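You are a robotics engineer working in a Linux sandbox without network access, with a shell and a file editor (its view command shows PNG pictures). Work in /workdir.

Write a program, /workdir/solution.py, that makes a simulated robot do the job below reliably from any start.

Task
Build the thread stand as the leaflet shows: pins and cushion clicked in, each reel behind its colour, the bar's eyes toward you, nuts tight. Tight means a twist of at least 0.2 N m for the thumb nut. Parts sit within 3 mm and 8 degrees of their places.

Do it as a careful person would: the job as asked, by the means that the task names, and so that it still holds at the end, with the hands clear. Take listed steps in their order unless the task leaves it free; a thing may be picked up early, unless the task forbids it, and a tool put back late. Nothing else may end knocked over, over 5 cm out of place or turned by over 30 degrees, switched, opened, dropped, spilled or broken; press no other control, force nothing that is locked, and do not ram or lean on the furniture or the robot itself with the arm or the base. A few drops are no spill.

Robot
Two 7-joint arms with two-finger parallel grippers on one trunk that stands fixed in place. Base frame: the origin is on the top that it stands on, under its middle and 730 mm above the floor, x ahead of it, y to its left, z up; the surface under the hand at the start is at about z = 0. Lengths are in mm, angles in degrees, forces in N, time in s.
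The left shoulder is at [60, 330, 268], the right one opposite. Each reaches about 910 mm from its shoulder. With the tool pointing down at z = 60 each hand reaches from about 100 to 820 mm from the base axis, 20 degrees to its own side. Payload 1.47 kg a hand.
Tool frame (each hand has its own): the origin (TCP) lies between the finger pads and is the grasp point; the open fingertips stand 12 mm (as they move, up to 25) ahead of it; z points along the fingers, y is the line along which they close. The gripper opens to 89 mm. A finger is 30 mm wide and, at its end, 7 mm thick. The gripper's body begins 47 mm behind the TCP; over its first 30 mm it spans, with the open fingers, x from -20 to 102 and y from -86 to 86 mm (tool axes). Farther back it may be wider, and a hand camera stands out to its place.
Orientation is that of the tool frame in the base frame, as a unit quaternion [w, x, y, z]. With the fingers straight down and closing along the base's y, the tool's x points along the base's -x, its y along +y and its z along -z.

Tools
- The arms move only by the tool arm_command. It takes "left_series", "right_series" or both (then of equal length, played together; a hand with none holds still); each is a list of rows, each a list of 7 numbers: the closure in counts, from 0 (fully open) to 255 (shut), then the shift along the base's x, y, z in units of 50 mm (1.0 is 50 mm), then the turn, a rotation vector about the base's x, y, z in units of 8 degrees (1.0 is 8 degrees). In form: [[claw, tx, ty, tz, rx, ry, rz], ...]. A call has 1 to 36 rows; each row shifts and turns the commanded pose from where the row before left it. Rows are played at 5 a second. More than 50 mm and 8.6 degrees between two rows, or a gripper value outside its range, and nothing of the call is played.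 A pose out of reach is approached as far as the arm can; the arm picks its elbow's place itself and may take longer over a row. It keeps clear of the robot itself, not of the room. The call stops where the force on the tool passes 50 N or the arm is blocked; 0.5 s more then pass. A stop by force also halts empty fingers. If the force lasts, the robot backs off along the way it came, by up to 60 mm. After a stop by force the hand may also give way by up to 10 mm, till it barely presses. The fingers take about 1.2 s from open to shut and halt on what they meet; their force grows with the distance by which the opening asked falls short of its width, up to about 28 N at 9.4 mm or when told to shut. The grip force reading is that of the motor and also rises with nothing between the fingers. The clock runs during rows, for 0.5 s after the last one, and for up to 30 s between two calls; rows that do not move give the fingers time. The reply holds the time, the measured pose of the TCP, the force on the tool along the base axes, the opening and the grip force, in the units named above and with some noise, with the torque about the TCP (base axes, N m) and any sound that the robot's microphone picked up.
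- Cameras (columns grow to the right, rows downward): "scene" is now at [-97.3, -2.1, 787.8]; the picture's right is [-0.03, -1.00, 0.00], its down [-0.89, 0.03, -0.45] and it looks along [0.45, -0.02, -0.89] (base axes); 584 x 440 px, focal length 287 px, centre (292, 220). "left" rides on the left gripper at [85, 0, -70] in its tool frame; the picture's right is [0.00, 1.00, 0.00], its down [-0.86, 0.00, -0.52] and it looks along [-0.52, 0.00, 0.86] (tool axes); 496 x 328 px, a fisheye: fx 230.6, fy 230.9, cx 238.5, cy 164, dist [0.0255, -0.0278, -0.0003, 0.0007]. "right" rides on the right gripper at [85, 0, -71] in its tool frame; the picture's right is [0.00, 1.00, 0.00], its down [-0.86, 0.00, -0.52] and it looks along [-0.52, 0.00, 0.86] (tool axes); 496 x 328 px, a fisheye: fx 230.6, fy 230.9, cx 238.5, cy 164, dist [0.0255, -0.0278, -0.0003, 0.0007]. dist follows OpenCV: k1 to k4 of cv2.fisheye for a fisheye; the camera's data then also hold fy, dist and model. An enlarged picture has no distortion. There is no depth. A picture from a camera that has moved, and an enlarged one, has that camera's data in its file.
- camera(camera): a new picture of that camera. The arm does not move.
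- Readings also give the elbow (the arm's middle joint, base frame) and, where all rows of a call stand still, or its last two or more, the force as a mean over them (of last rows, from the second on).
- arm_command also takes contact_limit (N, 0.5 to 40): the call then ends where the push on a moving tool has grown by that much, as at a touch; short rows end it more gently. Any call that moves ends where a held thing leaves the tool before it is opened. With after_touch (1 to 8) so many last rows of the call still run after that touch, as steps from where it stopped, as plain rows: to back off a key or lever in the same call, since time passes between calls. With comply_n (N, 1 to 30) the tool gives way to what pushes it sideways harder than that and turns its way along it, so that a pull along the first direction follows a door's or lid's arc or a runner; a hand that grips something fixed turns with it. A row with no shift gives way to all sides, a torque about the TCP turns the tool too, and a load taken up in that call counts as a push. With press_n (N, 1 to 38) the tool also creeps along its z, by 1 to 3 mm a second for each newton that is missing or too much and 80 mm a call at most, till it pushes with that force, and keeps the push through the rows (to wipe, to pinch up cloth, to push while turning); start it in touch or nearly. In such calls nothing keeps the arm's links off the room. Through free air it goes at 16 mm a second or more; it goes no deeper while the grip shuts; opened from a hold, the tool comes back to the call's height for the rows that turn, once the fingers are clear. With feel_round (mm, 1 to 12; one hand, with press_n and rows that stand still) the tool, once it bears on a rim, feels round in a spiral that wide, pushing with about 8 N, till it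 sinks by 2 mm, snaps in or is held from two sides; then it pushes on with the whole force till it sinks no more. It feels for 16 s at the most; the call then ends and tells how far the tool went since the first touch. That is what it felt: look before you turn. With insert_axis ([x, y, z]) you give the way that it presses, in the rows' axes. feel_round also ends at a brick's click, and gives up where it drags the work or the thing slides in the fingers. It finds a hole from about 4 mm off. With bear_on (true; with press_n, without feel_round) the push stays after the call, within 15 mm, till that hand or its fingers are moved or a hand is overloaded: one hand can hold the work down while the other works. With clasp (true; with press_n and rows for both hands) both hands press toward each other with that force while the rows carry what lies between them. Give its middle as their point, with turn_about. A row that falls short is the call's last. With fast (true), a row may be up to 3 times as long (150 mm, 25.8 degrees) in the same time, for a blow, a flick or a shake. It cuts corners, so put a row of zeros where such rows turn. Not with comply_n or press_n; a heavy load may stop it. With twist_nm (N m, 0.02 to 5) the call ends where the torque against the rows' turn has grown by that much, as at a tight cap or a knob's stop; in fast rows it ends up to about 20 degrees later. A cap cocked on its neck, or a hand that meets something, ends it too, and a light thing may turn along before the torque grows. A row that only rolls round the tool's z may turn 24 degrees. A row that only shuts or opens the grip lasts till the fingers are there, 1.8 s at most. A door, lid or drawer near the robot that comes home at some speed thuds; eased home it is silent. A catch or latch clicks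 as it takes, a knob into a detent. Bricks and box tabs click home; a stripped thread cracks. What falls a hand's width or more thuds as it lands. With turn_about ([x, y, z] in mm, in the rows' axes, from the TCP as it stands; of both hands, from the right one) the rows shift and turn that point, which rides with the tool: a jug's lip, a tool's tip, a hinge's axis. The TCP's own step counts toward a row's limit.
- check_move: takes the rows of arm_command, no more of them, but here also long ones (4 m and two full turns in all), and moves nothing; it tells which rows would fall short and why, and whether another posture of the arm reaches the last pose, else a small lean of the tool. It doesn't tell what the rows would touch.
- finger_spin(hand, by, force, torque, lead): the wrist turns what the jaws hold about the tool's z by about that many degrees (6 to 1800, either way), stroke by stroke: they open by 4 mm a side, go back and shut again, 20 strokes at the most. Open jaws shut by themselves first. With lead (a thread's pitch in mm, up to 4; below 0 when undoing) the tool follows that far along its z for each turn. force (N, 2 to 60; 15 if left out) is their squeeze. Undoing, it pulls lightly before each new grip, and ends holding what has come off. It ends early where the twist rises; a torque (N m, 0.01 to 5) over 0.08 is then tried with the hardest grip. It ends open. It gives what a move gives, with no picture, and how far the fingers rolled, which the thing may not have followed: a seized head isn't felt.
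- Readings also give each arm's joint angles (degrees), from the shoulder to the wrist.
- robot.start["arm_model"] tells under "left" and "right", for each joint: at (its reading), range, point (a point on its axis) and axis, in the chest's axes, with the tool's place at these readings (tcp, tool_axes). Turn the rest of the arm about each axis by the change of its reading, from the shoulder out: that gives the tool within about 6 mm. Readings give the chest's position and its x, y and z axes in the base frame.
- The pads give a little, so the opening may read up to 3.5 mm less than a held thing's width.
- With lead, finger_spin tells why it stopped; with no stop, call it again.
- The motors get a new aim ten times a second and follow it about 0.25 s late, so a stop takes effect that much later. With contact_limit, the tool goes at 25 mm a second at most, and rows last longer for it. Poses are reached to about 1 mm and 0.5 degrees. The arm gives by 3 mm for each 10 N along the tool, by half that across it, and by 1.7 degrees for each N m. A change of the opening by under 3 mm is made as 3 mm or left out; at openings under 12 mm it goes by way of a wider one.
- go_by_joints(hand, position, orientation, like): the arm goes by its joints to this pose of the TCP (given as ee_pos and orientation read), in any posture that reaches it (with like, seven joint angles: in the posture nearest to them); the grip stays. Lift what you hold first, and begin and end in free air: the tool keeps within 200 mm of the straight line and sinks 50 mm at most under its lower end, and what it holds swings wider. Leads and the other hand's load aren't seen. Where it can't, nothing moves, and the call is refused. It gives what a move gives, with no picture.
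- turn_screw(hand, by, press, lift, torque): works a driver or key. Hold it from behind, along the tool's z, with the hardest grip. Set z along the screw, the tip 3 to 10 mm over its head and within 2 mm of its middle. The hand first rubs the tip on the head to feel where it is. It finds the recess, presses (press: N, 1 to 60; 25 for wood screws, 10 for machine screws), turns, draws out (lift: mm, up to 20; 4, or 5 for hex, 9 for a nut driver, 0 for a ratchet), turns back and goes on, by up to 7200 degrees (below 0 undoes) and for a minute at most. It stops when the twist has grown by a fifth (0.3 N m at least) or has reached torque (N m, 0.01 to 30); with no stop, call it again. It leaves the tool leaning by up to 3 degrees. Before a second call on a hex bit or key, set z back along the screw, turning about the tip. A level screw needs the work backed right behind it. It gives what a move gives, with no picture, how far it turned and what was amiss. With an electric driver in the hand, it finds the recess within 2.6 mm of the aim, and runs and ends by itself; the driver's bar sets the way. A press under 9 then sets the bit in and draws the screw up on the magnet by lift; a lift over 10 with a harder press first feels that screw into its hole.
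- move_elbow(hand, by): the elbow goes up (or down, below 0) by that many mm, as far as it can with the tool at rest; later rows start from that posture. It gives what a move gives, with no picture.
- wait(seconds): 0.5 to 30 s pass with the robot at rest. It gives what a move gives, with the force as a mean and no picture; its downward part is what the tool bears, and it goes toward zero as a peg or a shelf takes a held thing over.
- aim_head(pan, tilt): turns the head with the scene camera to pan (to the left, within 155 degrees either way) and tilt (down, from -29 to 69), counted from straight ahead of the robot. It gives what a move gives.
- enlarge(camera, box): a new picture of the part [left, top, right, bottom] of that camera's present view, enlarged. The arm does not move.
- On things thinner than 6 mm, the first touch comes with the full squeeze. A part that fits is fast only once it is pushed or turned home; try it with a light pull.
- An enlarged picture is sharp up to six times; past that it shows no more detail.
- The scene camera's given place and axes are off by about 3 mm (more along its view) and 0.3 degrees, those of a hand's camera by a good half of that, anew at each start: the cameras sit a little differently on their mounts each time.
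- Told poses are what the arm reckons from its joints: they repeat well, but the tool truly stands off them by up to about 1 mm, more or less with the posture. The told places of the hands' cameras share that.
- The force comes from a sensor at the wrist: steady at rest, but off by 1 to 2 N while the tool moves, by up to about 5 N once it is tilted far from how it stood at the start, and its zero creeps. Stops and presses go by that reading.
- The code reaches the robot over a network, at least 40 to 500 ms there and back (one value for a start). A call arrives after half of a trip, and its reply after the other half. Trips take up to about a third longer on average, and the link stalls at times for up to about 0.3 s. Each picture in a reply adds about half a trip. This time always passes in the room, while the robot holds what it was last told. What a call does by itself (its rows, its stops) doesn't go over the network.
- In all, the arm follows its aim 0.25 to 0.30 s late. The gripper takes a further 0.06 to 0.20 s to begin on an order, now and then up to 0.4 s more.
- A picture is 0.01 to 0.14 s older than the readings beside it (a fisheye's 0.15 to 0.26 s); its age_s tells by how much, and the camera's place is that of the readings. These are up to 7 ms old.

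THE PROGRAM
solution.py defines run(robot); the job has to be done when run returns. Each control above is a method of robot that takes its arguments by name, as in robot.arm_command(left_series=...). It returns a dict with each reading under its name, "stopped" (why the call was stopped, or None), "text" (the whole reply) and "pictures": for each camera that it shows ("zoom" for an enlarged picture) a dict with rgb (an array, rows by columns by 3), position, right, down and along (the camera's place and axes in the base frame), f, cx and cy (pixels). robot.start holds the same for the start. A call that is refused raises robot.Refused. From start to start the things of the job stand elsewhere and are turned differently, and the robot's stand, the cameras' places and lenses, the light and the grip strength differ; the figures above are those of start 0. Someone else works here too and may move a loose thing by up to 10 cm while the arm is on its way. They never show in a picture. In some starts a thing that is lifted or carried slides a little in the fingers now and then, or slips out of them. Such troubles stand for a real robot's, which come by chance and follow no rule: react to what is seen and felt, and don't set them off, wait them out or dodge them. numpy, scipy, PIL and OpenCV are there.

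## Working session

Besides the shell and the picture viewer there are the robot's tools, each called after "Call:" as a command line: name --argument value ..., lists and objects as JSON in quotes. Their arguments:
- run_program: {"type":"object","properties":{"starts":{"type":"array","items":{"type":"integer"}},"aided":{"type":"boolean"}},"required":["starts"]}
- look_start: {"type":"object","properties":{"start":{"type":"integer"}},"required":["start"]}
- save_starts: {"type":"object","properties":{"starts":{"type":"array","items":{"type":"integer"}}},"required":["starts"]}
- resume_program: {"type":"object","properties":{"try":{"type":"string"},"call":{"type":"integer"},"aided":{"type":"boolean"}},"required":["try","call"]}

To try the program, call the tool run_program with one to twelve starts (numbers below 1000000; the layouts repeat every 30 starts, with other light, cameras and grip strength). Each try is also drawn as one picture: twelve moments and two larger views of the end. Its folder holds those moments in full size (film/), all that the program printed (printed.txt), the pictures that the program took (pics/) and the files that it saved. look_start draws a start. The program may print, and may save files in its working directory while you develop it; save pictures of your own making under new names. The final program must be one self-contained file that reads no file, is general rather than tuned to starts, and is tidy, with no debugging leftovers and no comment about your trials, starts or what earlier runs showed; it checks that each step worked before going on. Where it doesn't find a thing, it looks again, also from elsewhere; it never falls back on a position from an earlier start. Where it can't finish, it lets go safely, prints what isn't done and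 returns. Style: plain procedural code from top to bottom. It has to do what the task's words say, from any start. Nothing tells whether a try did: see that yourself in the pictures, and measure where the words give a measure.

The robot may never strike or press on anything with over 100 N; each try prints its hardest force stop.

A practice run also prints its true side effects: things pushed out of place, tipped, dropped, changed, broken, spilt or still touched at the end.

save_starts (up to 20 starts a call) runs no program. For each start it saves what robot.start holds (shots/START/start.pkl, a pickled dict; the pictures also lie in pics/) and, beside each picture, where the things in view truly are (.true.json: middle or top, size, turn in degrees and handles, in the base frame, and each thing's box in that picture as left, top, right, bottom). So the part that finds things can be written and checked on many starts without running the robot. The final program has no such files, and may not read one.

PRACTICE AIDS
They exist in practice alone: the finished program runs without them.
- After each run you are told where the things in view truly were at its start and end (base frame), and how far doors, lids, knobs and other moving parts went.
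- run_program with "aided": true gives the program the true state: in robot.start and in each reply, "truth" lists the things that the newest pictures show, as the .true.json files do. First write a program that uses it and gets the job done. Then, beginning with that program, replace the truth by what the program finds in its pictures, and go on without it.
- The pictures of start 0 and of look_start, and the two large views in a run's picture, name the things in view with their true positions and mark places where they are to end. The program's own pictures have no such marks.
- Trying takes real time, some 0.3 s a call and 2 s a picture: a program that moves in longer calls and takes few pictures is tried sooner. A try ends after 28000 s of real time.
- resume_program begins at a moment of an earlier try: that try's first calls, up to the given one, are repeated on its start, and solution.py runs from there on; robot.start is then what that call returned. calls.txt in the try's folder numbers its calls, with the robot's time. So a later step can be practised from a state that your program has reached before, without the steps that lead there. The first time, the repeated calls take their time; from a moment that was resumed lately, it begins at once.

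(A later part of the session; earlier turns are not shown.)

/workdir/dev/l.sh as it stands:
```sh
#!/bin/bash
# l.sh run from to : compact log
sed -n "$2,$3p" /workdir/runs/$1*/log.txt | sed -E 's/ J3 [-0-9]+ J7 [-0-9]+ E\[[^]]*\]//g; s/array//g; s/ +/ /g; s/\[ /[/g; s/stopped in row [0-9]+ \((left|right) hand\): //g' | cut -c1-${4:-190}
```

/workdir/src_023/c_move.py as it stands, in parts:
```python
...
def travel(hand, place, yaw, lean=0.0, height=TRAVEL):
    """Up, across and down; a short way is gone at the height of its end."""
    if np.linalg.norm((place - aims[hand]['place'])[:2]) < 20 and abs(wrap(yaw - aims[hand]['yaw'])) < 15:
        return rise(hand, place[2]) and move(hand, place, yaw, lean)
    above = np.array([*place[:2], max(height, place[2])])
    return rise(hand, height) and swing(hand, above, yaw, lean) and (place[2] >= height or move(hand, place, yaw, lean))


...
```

```bash
cd /workdir; dev/s.sh '023*'; tail -qn1 runs/023*/log.txt | cut -c1-60; grep -h "  fingers " runs/023*/log.txt | awk '{print $2,$(NF-2),$NF}' | tr '\n' ';'; n=$(grep -n "mount scene" runs/023_start14/log.txt | cut -d: -f1);  dev/l.sh 023_start14 $((n+36)) $((n+100)) 210 | grep -vE "set_gap|rise<|^ S |enl " | sed -E 's/<place_part//; s/<look_closely//' | head -48
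```

```text
023_start7 pi@109 pi@155[p] pi@176 pi@198 pi@219 pi@240 re@261 re@282 re@302 re@330[Ns] re@351 re@371 th@409 cu@432 ba@456 nu@488[bb] nu@513 
023_start12 pi@93 pi@115 pi@137 pi@158 pi@181 pi@204 re@226 re@246 re@269 re@290 re@310 re@331 th!FAIL@511[ppTUNppp] 
023_start14 pi@121[i] pi!FAIL@405[psspNNNNNNNuNNuNNNupp] 
023_start16 pi@79 pi@107[i] pi@129 pi@150 pi@172 pi@192 re@215 re@236 re@258 re@392[TppU] re@414 re@436 th@456 cu@477 ba@529[T] nu@583[pbb] nu@610 
023_start17 pi@114 pi@448[HNNuuNNuNuNiiiiu] pi@472 pi!FAIL@611[pp] 
023_start19 pi@119[s] pi@163[p] pi@186 pi@217[s] pi@238 pi@260 re@283 re@303 re@323 re@344 re@366 re@385 th!FAIL@645[RRRRRRRp] 
023_start24 pi@95 pi@149[ps] pi@170 pi@190 pi@210 pi@248 re@271 re@293 re@314 re@337 re@359 re@378 th@453[U] cu@480[H] ba@503 nu@536[bb] nu@561 
023_start28 pi@111 pi@133 pi@154 pi@175 pi@197 pi@218 re@239 re@259 re@282 re@302 re@322 re@342 th@363 cu@384 ba!FAIL@507 
real 1625.4256007671356 cpu 506.599202441
real 1094.0609695911407 cpu 192.171204417
real 1930.113912820816 cpu 262.281064229
real 1829.8849980831146 cpu 682.227563446
real 1584.3800904750824 cpu 395.975672557
real 1873.7233018875122 cpu 209.882218468
real 1010.9866976737976 cpu 120.072617055
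real 1561.7806034088135 cpu 143.675594741
left -0.03 2.17;right 0.00 -0.02;left -0.07 -0.57;right 0.16 0.03;left 0.19 -2.36;right 0.00 -0.04;left 0.62 0.36;right -0.02 -0.74;left -0.05 -2.21;right 0.02 -1.29;left -0.03 -0.6;right 0.03 0.32;left 0.03 0.96;right -0.01 0.78;left -0.07 0.05;right 0.09 0.84; 92 190.0 go_ travel<pick | r [202.2 -262.9 205. ] d[-127.8 102.1 -24.8] y-102 g16.8 F[0.2 0. -0.2] 
 93 191.6 arm travel | r [201.9 -261.7 128.1] d[-0.1 0.8 -0.3] y-102 g16.8 F[0. 0. -0.1] 
 near pin [199.9 -265.1 45.4] tilt 0.0 yaw 0.0 sc 0.75 m0.00 [-0.03, -0.02] was [201.3 -265.7 44. ] 0.62 T (([200., -265., 45.]), 0.0, 0)
 95 193.7 arm pick | r [200.2 -261.8 117.7] d[-0.4 0. -0.1] y-102 g16.8 F[0. 0.1 -0.1] 
 96 197.6 arm pick | r [200.4 -261.5 49.9] d[-0.2 0.3 -0.2] y-102 g16.8 F[-0.2 -0.1 0. ] 
 98 201.4 arm pick | r [200.4 -261.4 63.6] d[-0.2 0.4 -0.5] y-102 g6.1 F[0. 0.1 -0.4] 
 pick True pin
100 206.4 go_ travel<bring | r [210.2 103.8 204.4] d[9.6 365.6 -0.6] y-24 g6.1 F[0. 0.3 -0.3] 
101 209.0 arm travel<bring | r [207.9 106.1 86. ] d[-1.2 1.2 0.5] y-24 g6.1 F[0. 0.5 0. ] 
 base_in base [240.3 -4.9 0.5] tilt 0.0 yaw -91.5 sc 0.82 m0.00 T [(([239., -4., 64.]), -92.0, 0)]
 held True pin off [-0.7 0. 4.1] tilt -23.0 lean -23.0 sc 0.78 Toff [-1.1 0.2 5.9] Ttilt 0
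104 212.7 arm insert | r [209.2 105. 61.6] d[-2. 0.8 0.6] y-24 g6.1 F[0. 0.3 -0.2] 
105 214.2 arm settle<insert | r [211.8 105. 61.7] d[0.6 0.8 0.7] y-24 g6.1 F[-0.1 0.2 -0.3] 
106 215.6 arm settle<insert | r [211.6 104. 60.4] d[0.4 -0.2 -0.6] y-24 g6.1 F[0. 0.2 -0.1] 
107 217.5 arm insert | r [211.5 104.4 58.2] d[0.3 0.2 15.2] y-24 g6.1 F[-0.1 0.3 0.5] touch 
108 234.9 arm feel_in<insert | r [211.9 104.4 56.6] d[0.4 0. -1.6] y-24 g5.6 F[0.4 -2.6 9.9] ['the right tool went since the first touch: [0.2, -0.4, -1.1]']
 held True pin off [-2.2 0.1 4.7] tilt -23.3 lean -23.0 sc 0.61 Toff [-1.4 0.9 4.5] Ttilt 1
 insert False pin short 10.6 click False
111 238.7 arm travel<bring | r [207.4 105.1 81.5] d[-2.2 0.3 -3.5] y-24 g5.6 F[-0.1 0.2 -0.4] 
 base_in base [240.2 -4.7 0.8] tilt 0.0 yaw -91.5 sc 0.80 m0.00 T [(([239., -4., 64.]), -92.0, 0)]
 held True pin off [-2.4 0.1 4.8] tilt -23.3 lean -23.3 sc 0.72 Toff [-1.2 0.1 4.3] Ttilt 1
114 242.6 arm insert | r [206.5 105.7 57.8] d[-2.6 0.5 -3.5] y-24 g5.6 F[0. 0.2 -0.6] 
115 244.0 arm settle<insert | r [208.5 105.5 61.1] d[-0.6 0.3 -0.2] y-24 g5.6 F[-0.1 0.3 -0.6] 
116 245.4 arm settle<insert | r [209.5 105.6 60.9] d[0.4 0.4 -0.4] y-24 g5.6 F[-0.1 0.1 -0.4] 
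117 247.6 arm insert | r [209.1 105.2 55.9] d[-0. 0. 12.6] y-24 g5.6 F[-0.7 -0.1 -0.1] touch 
118 251.4 arm feel_in<insert | r [208.6 105.6 45.8] d[-0.5 0.4 -10.1] y-24 g5.6 F[-0.3 -0.4 0.6] it sank and bears again, or is held from two sides ['the right tool went since the first touch: [-0.5,
 insert True pin short -0.4 click True
 sits True pin [213.5 103.4 41.5] tilt 0.0 yaw -91.5 sc 0.55 m0.00 d [0.5 -0.2 -1.3] T (([212., 105., 42.]), 81.0, 2)
=== fill True pin [-107.5 -30. 42. ] call 121
124 261.1 go_ travel<pick | r [203.9 -310.6 205.3] d[-4.7 -416.2 0.3] y180 g16.8 F[0.1 -0.3 -0.3] 
125 262.7 arm travel | r [203.8 -310.3 128.3] d[-0.3 0.3 0.1] y-180 g16.8 F[0.3 -0.2 -0.3] 
 near pin [199.6 -310.1 45.3] tilt 0.0 yaw 0.0 sc 0.27 m0.00 [0.2, 0.37] was [201.4 -310.6 44. ] 0.65 T (([200., -310., 45.]), 0.0, 0)
 pick False pin
127 265.0 go_ travel<park<table_pictures | l [330. 364.8 230.2] d[-0.1 -90.1 0.1] y90 g0.0 F[0.2 -0.3 0.4] 
129 269.6 go_ travel<park<table_pictures | r [330.7 -365.1 229.8] d[126.6 -54.5 24.8] y-90 g16.8 F[0.2 0. -0.3] 
 find_base True [239.3 -4.8 -0. ] T [(([239., -4., 64.]), -92.0, 0)]
```

```bash
cd /workdir; cat > dev/v.sh <<'P'
#!/bin/bash
# v.sh RUN FROMCALL TOCALL [width] : compact log by call numbers, without routine lines
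f=$(ls -d /workdir/runs/$1)/log.txt
a=$(grep -nE "^ *$2 " $f | head -1 | cut -d: -f1); b=$(grep -nE "^ *$3 " $f | head -1 | cut -d: -f1); b=${b:-99999}
sed -n "$a,${b}p" $f | sed -E 's/ J3 [-0-9]+ J7 [-0-9]+ E\[[^]]*\]//g; s/array//g; s/ +/ /g; s/\[ /[/g; s/stopped in row [0-9]+ \((left|right) hand\): //g; s/<place_part//; s/<look_closely//; s/ d\[[^]]*\]//; s/ m0.00//; s/tilt 0.0 yaw 0.0 //; s/it sank and bears again, or is held from two sides/SANK/; s/the (right|left) tool went since the first touch/went/; s/^( ?[0-9]+) [0-9.]+ /\1 /; s/\.\,/,/g; s/\.\]/]/g' | grep -vE "set_gap.*\] $|rise<.*\] $|^ S |enl |go_ travel<.*\] $|settle<.*\] $|find_base|pick True|arm travel.*\] $" | cut -c1-${4:-170}
P
chmod +x dev/v.sh; dev/v.sh 023_start14 129 290 | head -60
```

```text
 near pin [234.7 -265.4 45.4] sc 0.77 [-0.02, -0.01] was [233.2 -265.2 44. ] 0.77 T (([235, -265, 45]), 0.0, 0)
150 arm pick | r [235.6 -264.7 117.4] y-156 g16.8 F[0.2 -0.1 -0.4] 
151 arm pick | r [235.2 -264.6 49.2] y-156 g16.8 F[0.2 0. -0.3] 
153 arm pick | r [236.3 -264.5 63.6] y-156 g6.1 F[0. 0.1 -0.7] 
 base_in base [240. -4.8 0.4] tilt 0.0 yaw -91.6 sc 0.85 T [(([239, -4, 64]), -92.0, 0)]
 held True pin off [-1.4 0. 4.7] tilt -11.4 lean -10.2 sc 0.74 Toff [-0.2 -0.5 4. ] Ttilt 0
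159 arm insert | r [212.2 63. 61.5] y-96 g6.1 F[0. 0.1 -0.4] 
160 arm insert | r [212.2 63.1 56.9] y-96 g6.1 F[0.1 -0.3 -0.3] touch 
161 arm feel_in<insert | r [211.9 63.3 44.7] y-96 g6.1 F[-0.1 0. 0.4] SANK ['went: [-0.4, 0.2, -11.8]', 'heard: snap']
 insert True pin short -2.0 click True
 sits False pin [211.8 59. 39.4] tilt 0.0 yaw -91.6 sc 0.63 d [0. -1.4 -2.9] T (([212, 62, 42]), 61.0, 2)
 sits False pin [211.3 61.1 42.6] tilt 0.0 yaw -91.6 sc 0.32 d [0.2 0.6 0.6] T (([212, 62, 42]), 61.0, 2)
 near pin [234.8 -310.1 45. ] sc 0.36 [0.18, 0.36] was [236.4 -310.5 44. ] 0.64 T (([235, -310, 45]), 0.0, 0)
 pick False pin
 near pin [270. -265.5 45. ] sc 0.75 [-0.03, -0.03] was [269.2 -264.9 44. ] 0.84 T (([270, -265, 45]), 0.0, 0)
215 arm pick | r [270.1 -265.5 118. ] y-126 g16.8 F[-0.1 0.1 -0.6] 
216 arm pick | r [269.7 -265.9 49.6] y-126 g16.8 F[-0.1 0. -0.6] 
218 arm pick | r [270. -266. 64.3] y-126 g6.1 F[-0.1 -0.2 -1. ] 
221 arm travel<bring | r [215.3 71.6 114.1] y-96 g6.1 F[-0.1 0.4 -0.9] the force on the tool passed its limit at 50 N (the readings are from after the stop) 
224 arm travel<bring | r [213.1 63.9 96.2] y138 g6.1 F[1.6 1.9 1.6] the force on the tool passed its limit at 50 N (the readings are from after the stop) 
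227 arm travel<bring | r [212.1 61.4 107.1] y12 g6.1 F[0.5 0.4 0.8] the force on the tool passed its limit at 50 N (the readings are from after the stop) 
230 arm travel<bring | r [212.1 60.2 118. ] y-54 g6.1 F[0.2 -0.2 1.1] the force on the tool passed its limit at 50 N (the readings are from after the stop) 
233 arm travel<bring | r [215.2 71.6 114.1] y-102 g6.1 F[0.1 0.3 -1.4] the force on the tool passed its limit at 51 N (the readings are from after the stop) 
236 arm travel<bring | r [216.1 72.8 114. ] y168 g5.6 F[-0.5 0.5 -1.3] the force on the tool passed its limit at 51 N (the readings are from after the stop) 
239 arm travel<bring | r [212.8 66.2 106.7] y120 g5.6 F[-0.4 -0.1 2.4] the force on the tool passed its limit at 50 N (the readings are from after the stop) 
246 arm put_back | r [269.2 -265.5 56.2] y-126 g5.6 F[-0.4 0. -0.8] touch 
 near pin [269.1 -310.1 44.9] sc 0.69 [-0.02, 0.01] was [268.3 -311.3 44. ] 0.77 T (([269, -311, 45]), 0.0, 0)
271 arm pick | r [269.2 -309.6 116.4] y60 g16.8 F[-0.3 0.1 -0.3] 
272 arm pick | r [269.8 -309.3 48.9] y60 g16.8 F[-0.3 -0.1 -0.5] 
274 arm pick | r [270.2 -309.3 62.7] y60 g6.1 F[-0.2 0.2 -0.5] 
281 arm travel<bring | r [213. 61.3 117.9] y-0 g6.1 F[-0.4 -0.1 2. ] the force on the tool passed its limit at 50 N (the readings are from after the stop) 
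284 arm travel<bring | r [214.5 73.1 114.3] y108 g6.1 F[-0.1 0.7 -1.2] the force on the tool passed its limit at 54 N (the readings are from after the stop) 
```

```bash
cd /workdir && ls && wc -l src/* && cat src/a_head.py src/b_shapes.py src/c_move.py
```

```text
dev
pics
runs
shots
solution.py
src
src_019
src_020
src_023
start0
   97 src/a_head.py
   79 src/b_shapes.py
  155 src/c_move.py
  216 src/d_see.py
  150 src/e_base.py
  113 src/f_find.py
  321 src/g_hand.py
   39 src/h_run.py
 1170 total
"""Build the thread stand: base facing the robot, pins, reels, thimble, cushion, bar, nuts.

Lengths are in mm and angles in degrees. Things are found by laying the outline of their known
shape over the edges in a picture: roughly in the scene camera, then closely in a hand camera.
"""
import cv2
import numpy as np
from scipy.optimize import least_squares, linear_sum_assignment
from scipy.spatial.transform import Rotation

UP = np.array([0.0, 0.0, 1.0])
LEVEL = np.eye(3)
SIDE = {'left': 1, 'right': -1}
TIP = 24.7           # from the TCP to the fingertips
WRIST = 240.0        # from the TCP back to the wrist
FOLDED = 232.0       # how near to its shoulder the wrist of a low hand can come
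TRAVEL = 205.0       # TCP height that clears the posts and keeps the wrist under the wall cabinet
COLUMNS = [(0, 0, 40), (60, 330, 70), (60, -330, 70)]    # the robot's mast and shoulders: x, y, radius
TABLE = (120, -520), (590, 520)    # the part of the table where things are looked for

# The base in its own frame: x along it, y from the colour dots toward the posts, z from the table.
DECK = 16.0
ROW = [-107.5 + 43 * k for k in range(6)]
DOTS = np.array([(x, -57, DECK) for x in ROW])
HOLES = np.array([(x, -30, DECK) for x in ROW])
CUSHION_HOLE = np.array([-40, 42, DECK])
PEG_FOOT = np.array([45, 42, DECK])
POST_FEET = np.array([(-115, 42, DECK), (115, 42, DECK)])
CORNERS = np.array([(-135, -68, DECK), (135, -68, DECK), (135, 68, DECK), (-135, 68, DECK)])

# For each kind of part, in the leaflet's order: its width in the grip, how far the fingers open for it, how far over
# its middle the TCP takes it, half its height, how far over its seat it begins to enter, and its seats on the base.
PARTS = {
    'pin': {'width': 6, 'opening': 17, 'grip': 4, 'half': 37, 'entry': 11, 'seats': HOLES + 26 * UP},
    'reel': {'width': 28.5, 'opening': 43, 'grip': 20, 'half': 24, 'entry': 61, 'seats': HOLES + 26 * UP},
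    'thimble': {'width': 17.5, 'opening': 28, 'grip': 23, 'half': 11, 'entry': 14, 'seats': [PEG_FOOT + 11 * UP]},
    'cushion': {'width': 40, 'opening': 55, 'grip': 18, 'half': 22, 'entry': 11, 'seats': [CUSHION_HOLE + 11 * UP]},
    'bar': {'width': 18, 'opening': 40, 'grip': 20, 'half': 6, 'entry': 22, 'seats': [POST_FEET.mean(0) + 95 * UP]},
    'nut': {'width': 26, 'opening': 39, 'grip': 19.5, 'half': 8, 'entry': 10, 'seats': POST_FEET + 109 * UP},
}

state = {}           # the robot, its latest reading, the cameras' corrections, the base's pose
aims = {}            # for each hand, the pose and the closure that it was last told
things = []          # the loose parts as last seen
seats = []           # the parts' places on the base, in the leaflet's order


# ---------------------------------------------------------------- geometry

def spin(vector):
    """The rotation matrix of a rotation vector."""
    return Rotation.from_rotvec(vector, degrees=True).as_matrix()


def turn_between(rot, other):
    """The rotation vector that takes one rotation matrix to the other."""
    return Rotation.from_matrix(other @ rot.T).as_rotvec(degrees=True)


def heading(way):
    return float(np.degrees(np.arctan2(way[1], way[0])))


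def wrap(angle):
    return (angle + 180) % 360 - 180


def tool_rot(yaw, lean=0.0):
    """The tool pointing down, then yawed (0: camera toward the robot) and leant (above 0: camera up)."""
    return spin(yaw * UP) @ np.diag([-1.0, 1.0, -1.0]) @ spin([0, lean, 0])


def on_base(points):
    """Points of the base's own frame in the robot's frame."""
    place, rot = state['base']
    return place + np.asarray(points, float) @ rot.T


def ring(radius, centre, spacing=1.5):
    """Points and tangents of a level circle."""
    angle = np.linspace(0, 2 * np.pi, max(10, int(2 * np.pi * radius / spacing)), endpoint=False)
    c, s = np.cos(angle), np.sin(angle)
    return np.stack([centre[0] + radius * c, centre[1] + radius * s, centre[2] + 0 * c, -s, c, 0 * c], 1)


def line(start, end, spacing=1.5):
    """Points and tangents of a straight edge."""
    way = np.subtract(end, start)
    count = max(1, round(np.linalg.norm(way) / spacing))
    points = start + (np.arange(count)[:, None] + 0.5) / count * way
    return np.hstack([points, np.tile(way / np.linalg.norm(way), (count, 1))])


def polygon(corners, spacing):
    return np.vstack([line(a, b, spacing) for a, b in zip(corners, np.roll(corners, -1, 0))])


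# ---------------------------------------------------------------- shapes
# A turned part has a profile of (radius, height) about its middle and the rims that show as edges;
# any other has a wire of edge points. 'skin' is a ring on which its colour is read.

SHAPES = {
    'pin': {'profile': [(2, -37), (2.9, -36), (2.9, -26), (6.05, -26), (6.05, -23.15), (3, -23.15), (3, 33.7), (1.5, 37)],
            'rims': [(6.05, -23.15), (1.5, 37)], 'skin': (5, -23.15)},
    'reel': {'profile': [(13.65, -24), (14.55, -22.85), (14.55, -19.95), (13.65, -18.8), (13, -18.8),
                         (13, 18.8), (13.65, 18.8), (14.55, 19.95), (14.55, 22.85), (13.65, 24)],
             'rims': [(13, -18.8), (3.75, 24)], 'skin': (13, -6)},
    'cushion': {'profile': [(2.9, -22), (2.9, -11), (20, -11), (20, 1.15), (19, 1.15), (19.2, 7.4), (16.25, 13.8),
                            (10, 19.5), (3, 22)], 'rims': [(19, 1.15)], 'skin': (17.7, 10.6)},
    'thimble': {'profile': [(9.5, -11), (9.5, -8.9), (8.95, -7.9), (8.2, 7), (5.55, 11)],
                'rims': [(5.55, 11), (9.5, -11), (7.1, -11)], 'skin': (8.55, 0)},
    'nut': {'profile': [(6, -8), (6, -3), (13.25, -3), (13.25, 7)], 'rims': [(13.25, 7), (3.25, 7)], 'skin': (8, 7)},
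    'bar': {'wire': np.vstack([polygon([(-130, -9, 6), (130, -9, 6), (130, 9, 6), (-130, 9, 6)], 4)]
                              + [ring(3.6, (x, 0, 6), 1) for x in (-115, 115)]
                              + [ring(r, (x, -12.3, 1)) for x in ROW for r in (3.1, 4.7)]), 'skin': (5, 6)},
    'base': {'wire': np.vstack([polygon(CORNERS, 8)] + [ring(6.2, dot) for dot in DOTS]
                               + [ring(3.1, hole) for hole in (*HOLES, CUSHION_HOLE)]),
             'fixtures': [('post', POST_FEET[0]), ('post', POST_FEET[1]), ('peg', PEG_FOOT)]},
    'fingers': {'wire': np.vstack([line((15, side * y, low), (15, side * y, high), 1) for side in (-1, 1)
                                   for y, low, high in ((6.5, 7, 23), (11.8, -14, 5))])},
    'dot': {'wire': ring(6.2, (0, 0, 0))},
    'hole': {'wire': ring(3.6, (0, 0, 0))},
    'peg': {'profile': [(6, 0), (6, 9.55), (4.05, 13.9)], 'rims': [(4.05, 13.9)]},
    'post': {'profile': [(6.5, 0), (6.5, 88.9), (3, 88.9), (3, 109.2), (2.1, 111)], 'rims': [(6.5, 88.9), (2.1, 111)]},
}


def unhidden(shape, points, eye):
    """Which of these points on a turned part the eye sees; all in the part's own frame."""
    radii, heights = np.array(shape['profile'], float).T
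    way = (eye - points) / np.linalg.norm(eye - points, axis=1, keepdims=True)
    path = points[:, None] + way[:, None] * np.geomspace(0.7, 100, 26)[:, None]
    return ~(np.hypot(path[..., 0], path[..., 1]) < np.interp(path[..., 2], heights, radii, 0, 0) - 0.1).any(1)


def turned_edges(shape, eye):
    """The rims and the silhouette of a turned part, in its own frame."""
    profile = np.array([(0, shape['profile'][0][1])] + shape['profile'] + [(0, shape['profile'][-1][1])], float)
    slopes = np.diff(profile, axis=0)
    reach, bearing = max(np.hypot(*eye[:2]), 1e-6), np.arctan2(eye[1], eye[0])
    edges = [ring(r, (0, 0, z)) for r, z in shape['rims']]
    for k, ((r, z), (dr, dz)) in enumerate(zip(profile[1:-1], slopes[1:])):
        cosine = (r + dr / max(dz, 1e-6) * (eye[2] - z)) / reach
        if dz > 0.3 and abs(cosine) < 1:
            for angle in (bearing - np.arccos(cosine), bearing + np.arccos(cosine)):
                out = np.array([np.cos(angle), np.sin(angle), 0])
                edges.append(line(r * out + z * UP, (r + dr) * out + (z + dz) * UP))
        if r > 0 and (r, z) not in shape['rims'] and slopes[k, 0] * dz > slopes[k, 1] * dr:
            corner = ring(r, (0, 0, z))
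            outward = corner[:, :2] @ eye[:2] / r - r
            facing = [rise * outward - run * (eye[2] - z) > 0 for run, rise in slopes[k:k + 2]]
            edges.append(corner[facing[0] != facing[1]])
    edges = np.vstack(edges)
    return edges[unhidden(shape, edges[:, :3], eye)]


def outline(kind, place, rot, eye):
    """Points and tangents of the edges that a thing shows to the eye; on the base, seated parts hide some."""
    shape, eye = SHAPES[kind], (eye - place) @ rot
    edges = shape['wire'] if 'wire' in shape else turned_edges(shape, eye)
    for fixture, foot in shape.get('fixtures', []):
        edges = np.vstack([edges, turned_edges(SHAPES[fixture], eye - foot)[::2] + [*foot, 0, 0, 0]])
    for seat in seats if kind == 'base' else []:
        if seat['done'] and seat['kind'] != 'bar':
            edges = edges[unhidden(SHAPES[seat['kind']], edges[:, :3] - seat['at'], eye - seat['at'])]
    return place + edges[:, :3] @ rot.T, edges[:, 3:] @ rot.T


def surface(kind, place, rot):
    """Points on a thing that a hand must keep clear of."""
    shape = SHAPES[kind]
    edges = shape['wire'] if 'wire' in shape else np.vstack([ring(r, (0, 0, z), 3) for r, z in shape['profile']])
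    return np.vstack([place + edges[:, :3] @ rot.T]
                     + [surface(fixture, place + rot @ foot, rot) for fixture, foot in shape.get('fixtures', [])])


# ---------------------------------------------------------------- moving

def call(control, **arguments):
    reply = getattr(state['robot'], control)(**arguments)
    if 'left_ee_pos' in reply:
        state['reading'] = reply
        state['clicked'] |= any(sound in str(reply.get('heard')) for sound in ('snap', 'click'))
    return reply


def tool_pose(hand):
    w, x, y, z = state['reading'][hand + '_orientation']
    return np.array(state['reading'][hand + '_ee_pos'], float), Rotation.from_quat([x, y, z, w]).as_matrix()


def finger_gap(hand):
    return state['reading'][hand + '_finger_gap']


def closure(gap):
    return float(np.interp(gap, [0, 6, 12, 22.4, 36.7, 54, 72, 88.7], [255, 235, 220, 190, 150, 100, 50, 0]))


def from_shoulder(hand, place):
    return np.subtract(place[:2], [60, 330 * SIDE[hand]])


def wrist_roll(hand, place, yaw):
    """About where the last joint stands at this pose when the elbow is up."""
    return wrap(SIDE[hand] * (yaw - heading(from_shoulder(hand, place))) - 180)


def wrist_strain(hand, place, yaw):
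    """How far the last joint stands from the middle of its range, which moves a little as the hand goes down."""
    return abs(wrap(wrist_roll(hand, place, yaw) - 8))


def take_aim(hand):
    """Go on from where the tool is, after it was stopped or has moved by itself."""
    place, rot = tool_pose(hand)
    yaw = heading(rot[:, 1]) - 90
    aims[hand].update(place=place, rot=rot, yaw=yaw, lean=float(np.degrees(np.arctan2(rot[2, 0], -rot[2, 2]))))


def rows_to(hand, place, yaw=None, lean=None, step=40.0, count=None):
    """The rows of a straight move from the hand's aim; the aim moves on to its end."""
    aim = aims[hand]
    start = np.array([*aim['place'], aim['yaw'], aim['lean']])
    way = np.array([*place, aim['yaw'] if yaw is None else yaw, aim['lean'] if lean is None else lean]) - start
    way[3] = wrap(way[3])
    askew = turn_between(tool_rot(*start[3:]), aim['rot'])
    count = count or int(max(np.linalg.norm(way[:3]) / step, (np.hypot(*way[3:]) + np.linalg.norm(askew)) / 7)) + 1
    rows = []
    for k in range(1, count + 1):
        pose = start + way * k / count
        rot = spin(askew * (1 - k / count)) @ tool_rot(*pose[3:])
        rows.append([aim['claw']] + (way[:3] / count / 50).tolist() + (turn_between(aim['rot'], rot) / 8).tolist())
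        aim.update(place=pose[:3], rot=rot, yaw=pose[3], lean=pose[4])
    return rows


def still(hand, count):
    return [[aims[hand]['claw'], 0, 0, 0, 0, 0, 0]] * count


def play(series, **options):
    """Play rows on one hand or both, and let the tools come to rest. True if they got to their aims."""
    length = max(len(rows) for rows in series.values()) + 2
    series = {hand: rows + still(hand, length - len(rows)) for hand, rows in series.items()}
    for first in range(0, length, 36):
        stopped = call('arm_command', **{hand + '_series': rows[first:first + 36] for hand, rows in series.items()},
                       **options)['stopped']
        if stopped:
            break
    arrived = not stopped
    for hand in series:
        place, rot = tool_pose(hand)
        astray = np.linalg.norm(place - aims[hand]['place']) > 10 or np.linalg.norm(turn_between(rot, aims[hand]['rot'])) > 5
        if stopped or astray:
            take_aim(hand)
            arrived = False
    return arrived


def move(hand, place, yaw=None, lean=None, step=40.0, **options):
    return play({hand: rows_to(hand, place, yaw, lean, step)}, **options)


def swing(hand, place, yaw, lean=0.0):
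    """Go through free air by the joints, which keeps the elbow up and off the side wall."""
    rot = tool_rot(yaw, lean)
    way = from_shoulder(hand, place - WRIST * rot[:, 2])
    reach = np.linalg.norm(way)
    like = [-SIDE[hand] * heading(way), 0.19 * reach - 89, 0, 184 - 0.17 * reach, 0, 75, wrist_roll(hand, place, yaw)]
    try:
        call('go_by_joints', hand=hand, position=[float(v) for v in place], like=[float(v) for v in like],
             orientation=np.roll(Rotation.from_matrix(rot).as_quat(), 1).tolist())
    except state['robot'].Refused:
        return False
    take_aim(hand)
    return np.linalg.norm(aims[hand]['place'] - place) < 5 and abs(wrap(aims[hand]['yaw'] - yaw)) < 3


def rise(hand, height):
    place = aims[hand]['place']
    return place[2] > height - 5 or move(hand, [*place[:2], height])


def travel(hand, place, yaw, lean=0.0, height=TRAVEL):
    """Up, across and down; a short way is gone at the height of its end."""
    if np.linalg.norm((place - aims[hand]['place'])[:2]) < 20 and abs(wrap(yaw - aims[hand]['yaw'])) < 15:
        return rise(hand, place[2]) and move(hand, place, yaw, lean)
    above = np.array([*place[:2], max(height, place[2])])
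    return rise(hand, height) and swing(hand, above, yaw, lean) and (place[2] >= height or move(hand, place, yaw, lean))


def settle(hand):
    """Take out what the tool stands off its aim."""
    for _ in range(2):
        place, rot = tool_pose(hand)
        miss = aims[hand]['place'] - place
        turn = turn_between(rot, aims[hand]['rot'])
        if np.linalg.norm(miss[:2]) < 0.7 and np.abs(turn).max() < 0.3:
            return
        row = [aims[hand]['claw']] + (0.8 * miss / 50).tolist() + (0.8 * turn / 8).tolist()
        call('arm_command', **{hand + '_series': [row] + still(hand, 2)})


def set_gap(gap, *hands):
    for hand in hands:
        aims[hand]['claw'] = closure(gap)
    call('arm_command', **{hand + '_series': still(hand, 3) for hand in hands})


def rest_place(hand, out=0):
    return np.array([330, (365 + out) * SIDE[hand], 230.0])


def park(*hands, out=0):
    """Take the hands aside, out of the scene camera's view of the work; farther out, they leave all room to the other."""
    return all([travel(hand, rest_place(hand, out), 90 * SIDE[hand]) for hand in hands
                if np.linalg.norm(aims[hand]['place'] - rest_place(hand, out)) > 5])


def unfold_arms():
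    """Bring both arms aside: the left elbow passes low under the wall cabinet, the right keeps off the side wall."""
    elbow = state['reading']['left_elbow']
    if elbow[0] > 130 and elbow[2] > 450:
        call('move_elbow', hand='left', by=440 - elbow[2])
        take_aim('left')
    move('left', [*aims['left']['place'][:2], min(aims['left']['place'][2], 240)], step=25)
    move('left', rest_place('left'), step=25)
    return all(swing(hand, rest_place(hand), 90 * SIDE[hand]) for hand in SIDE)
```

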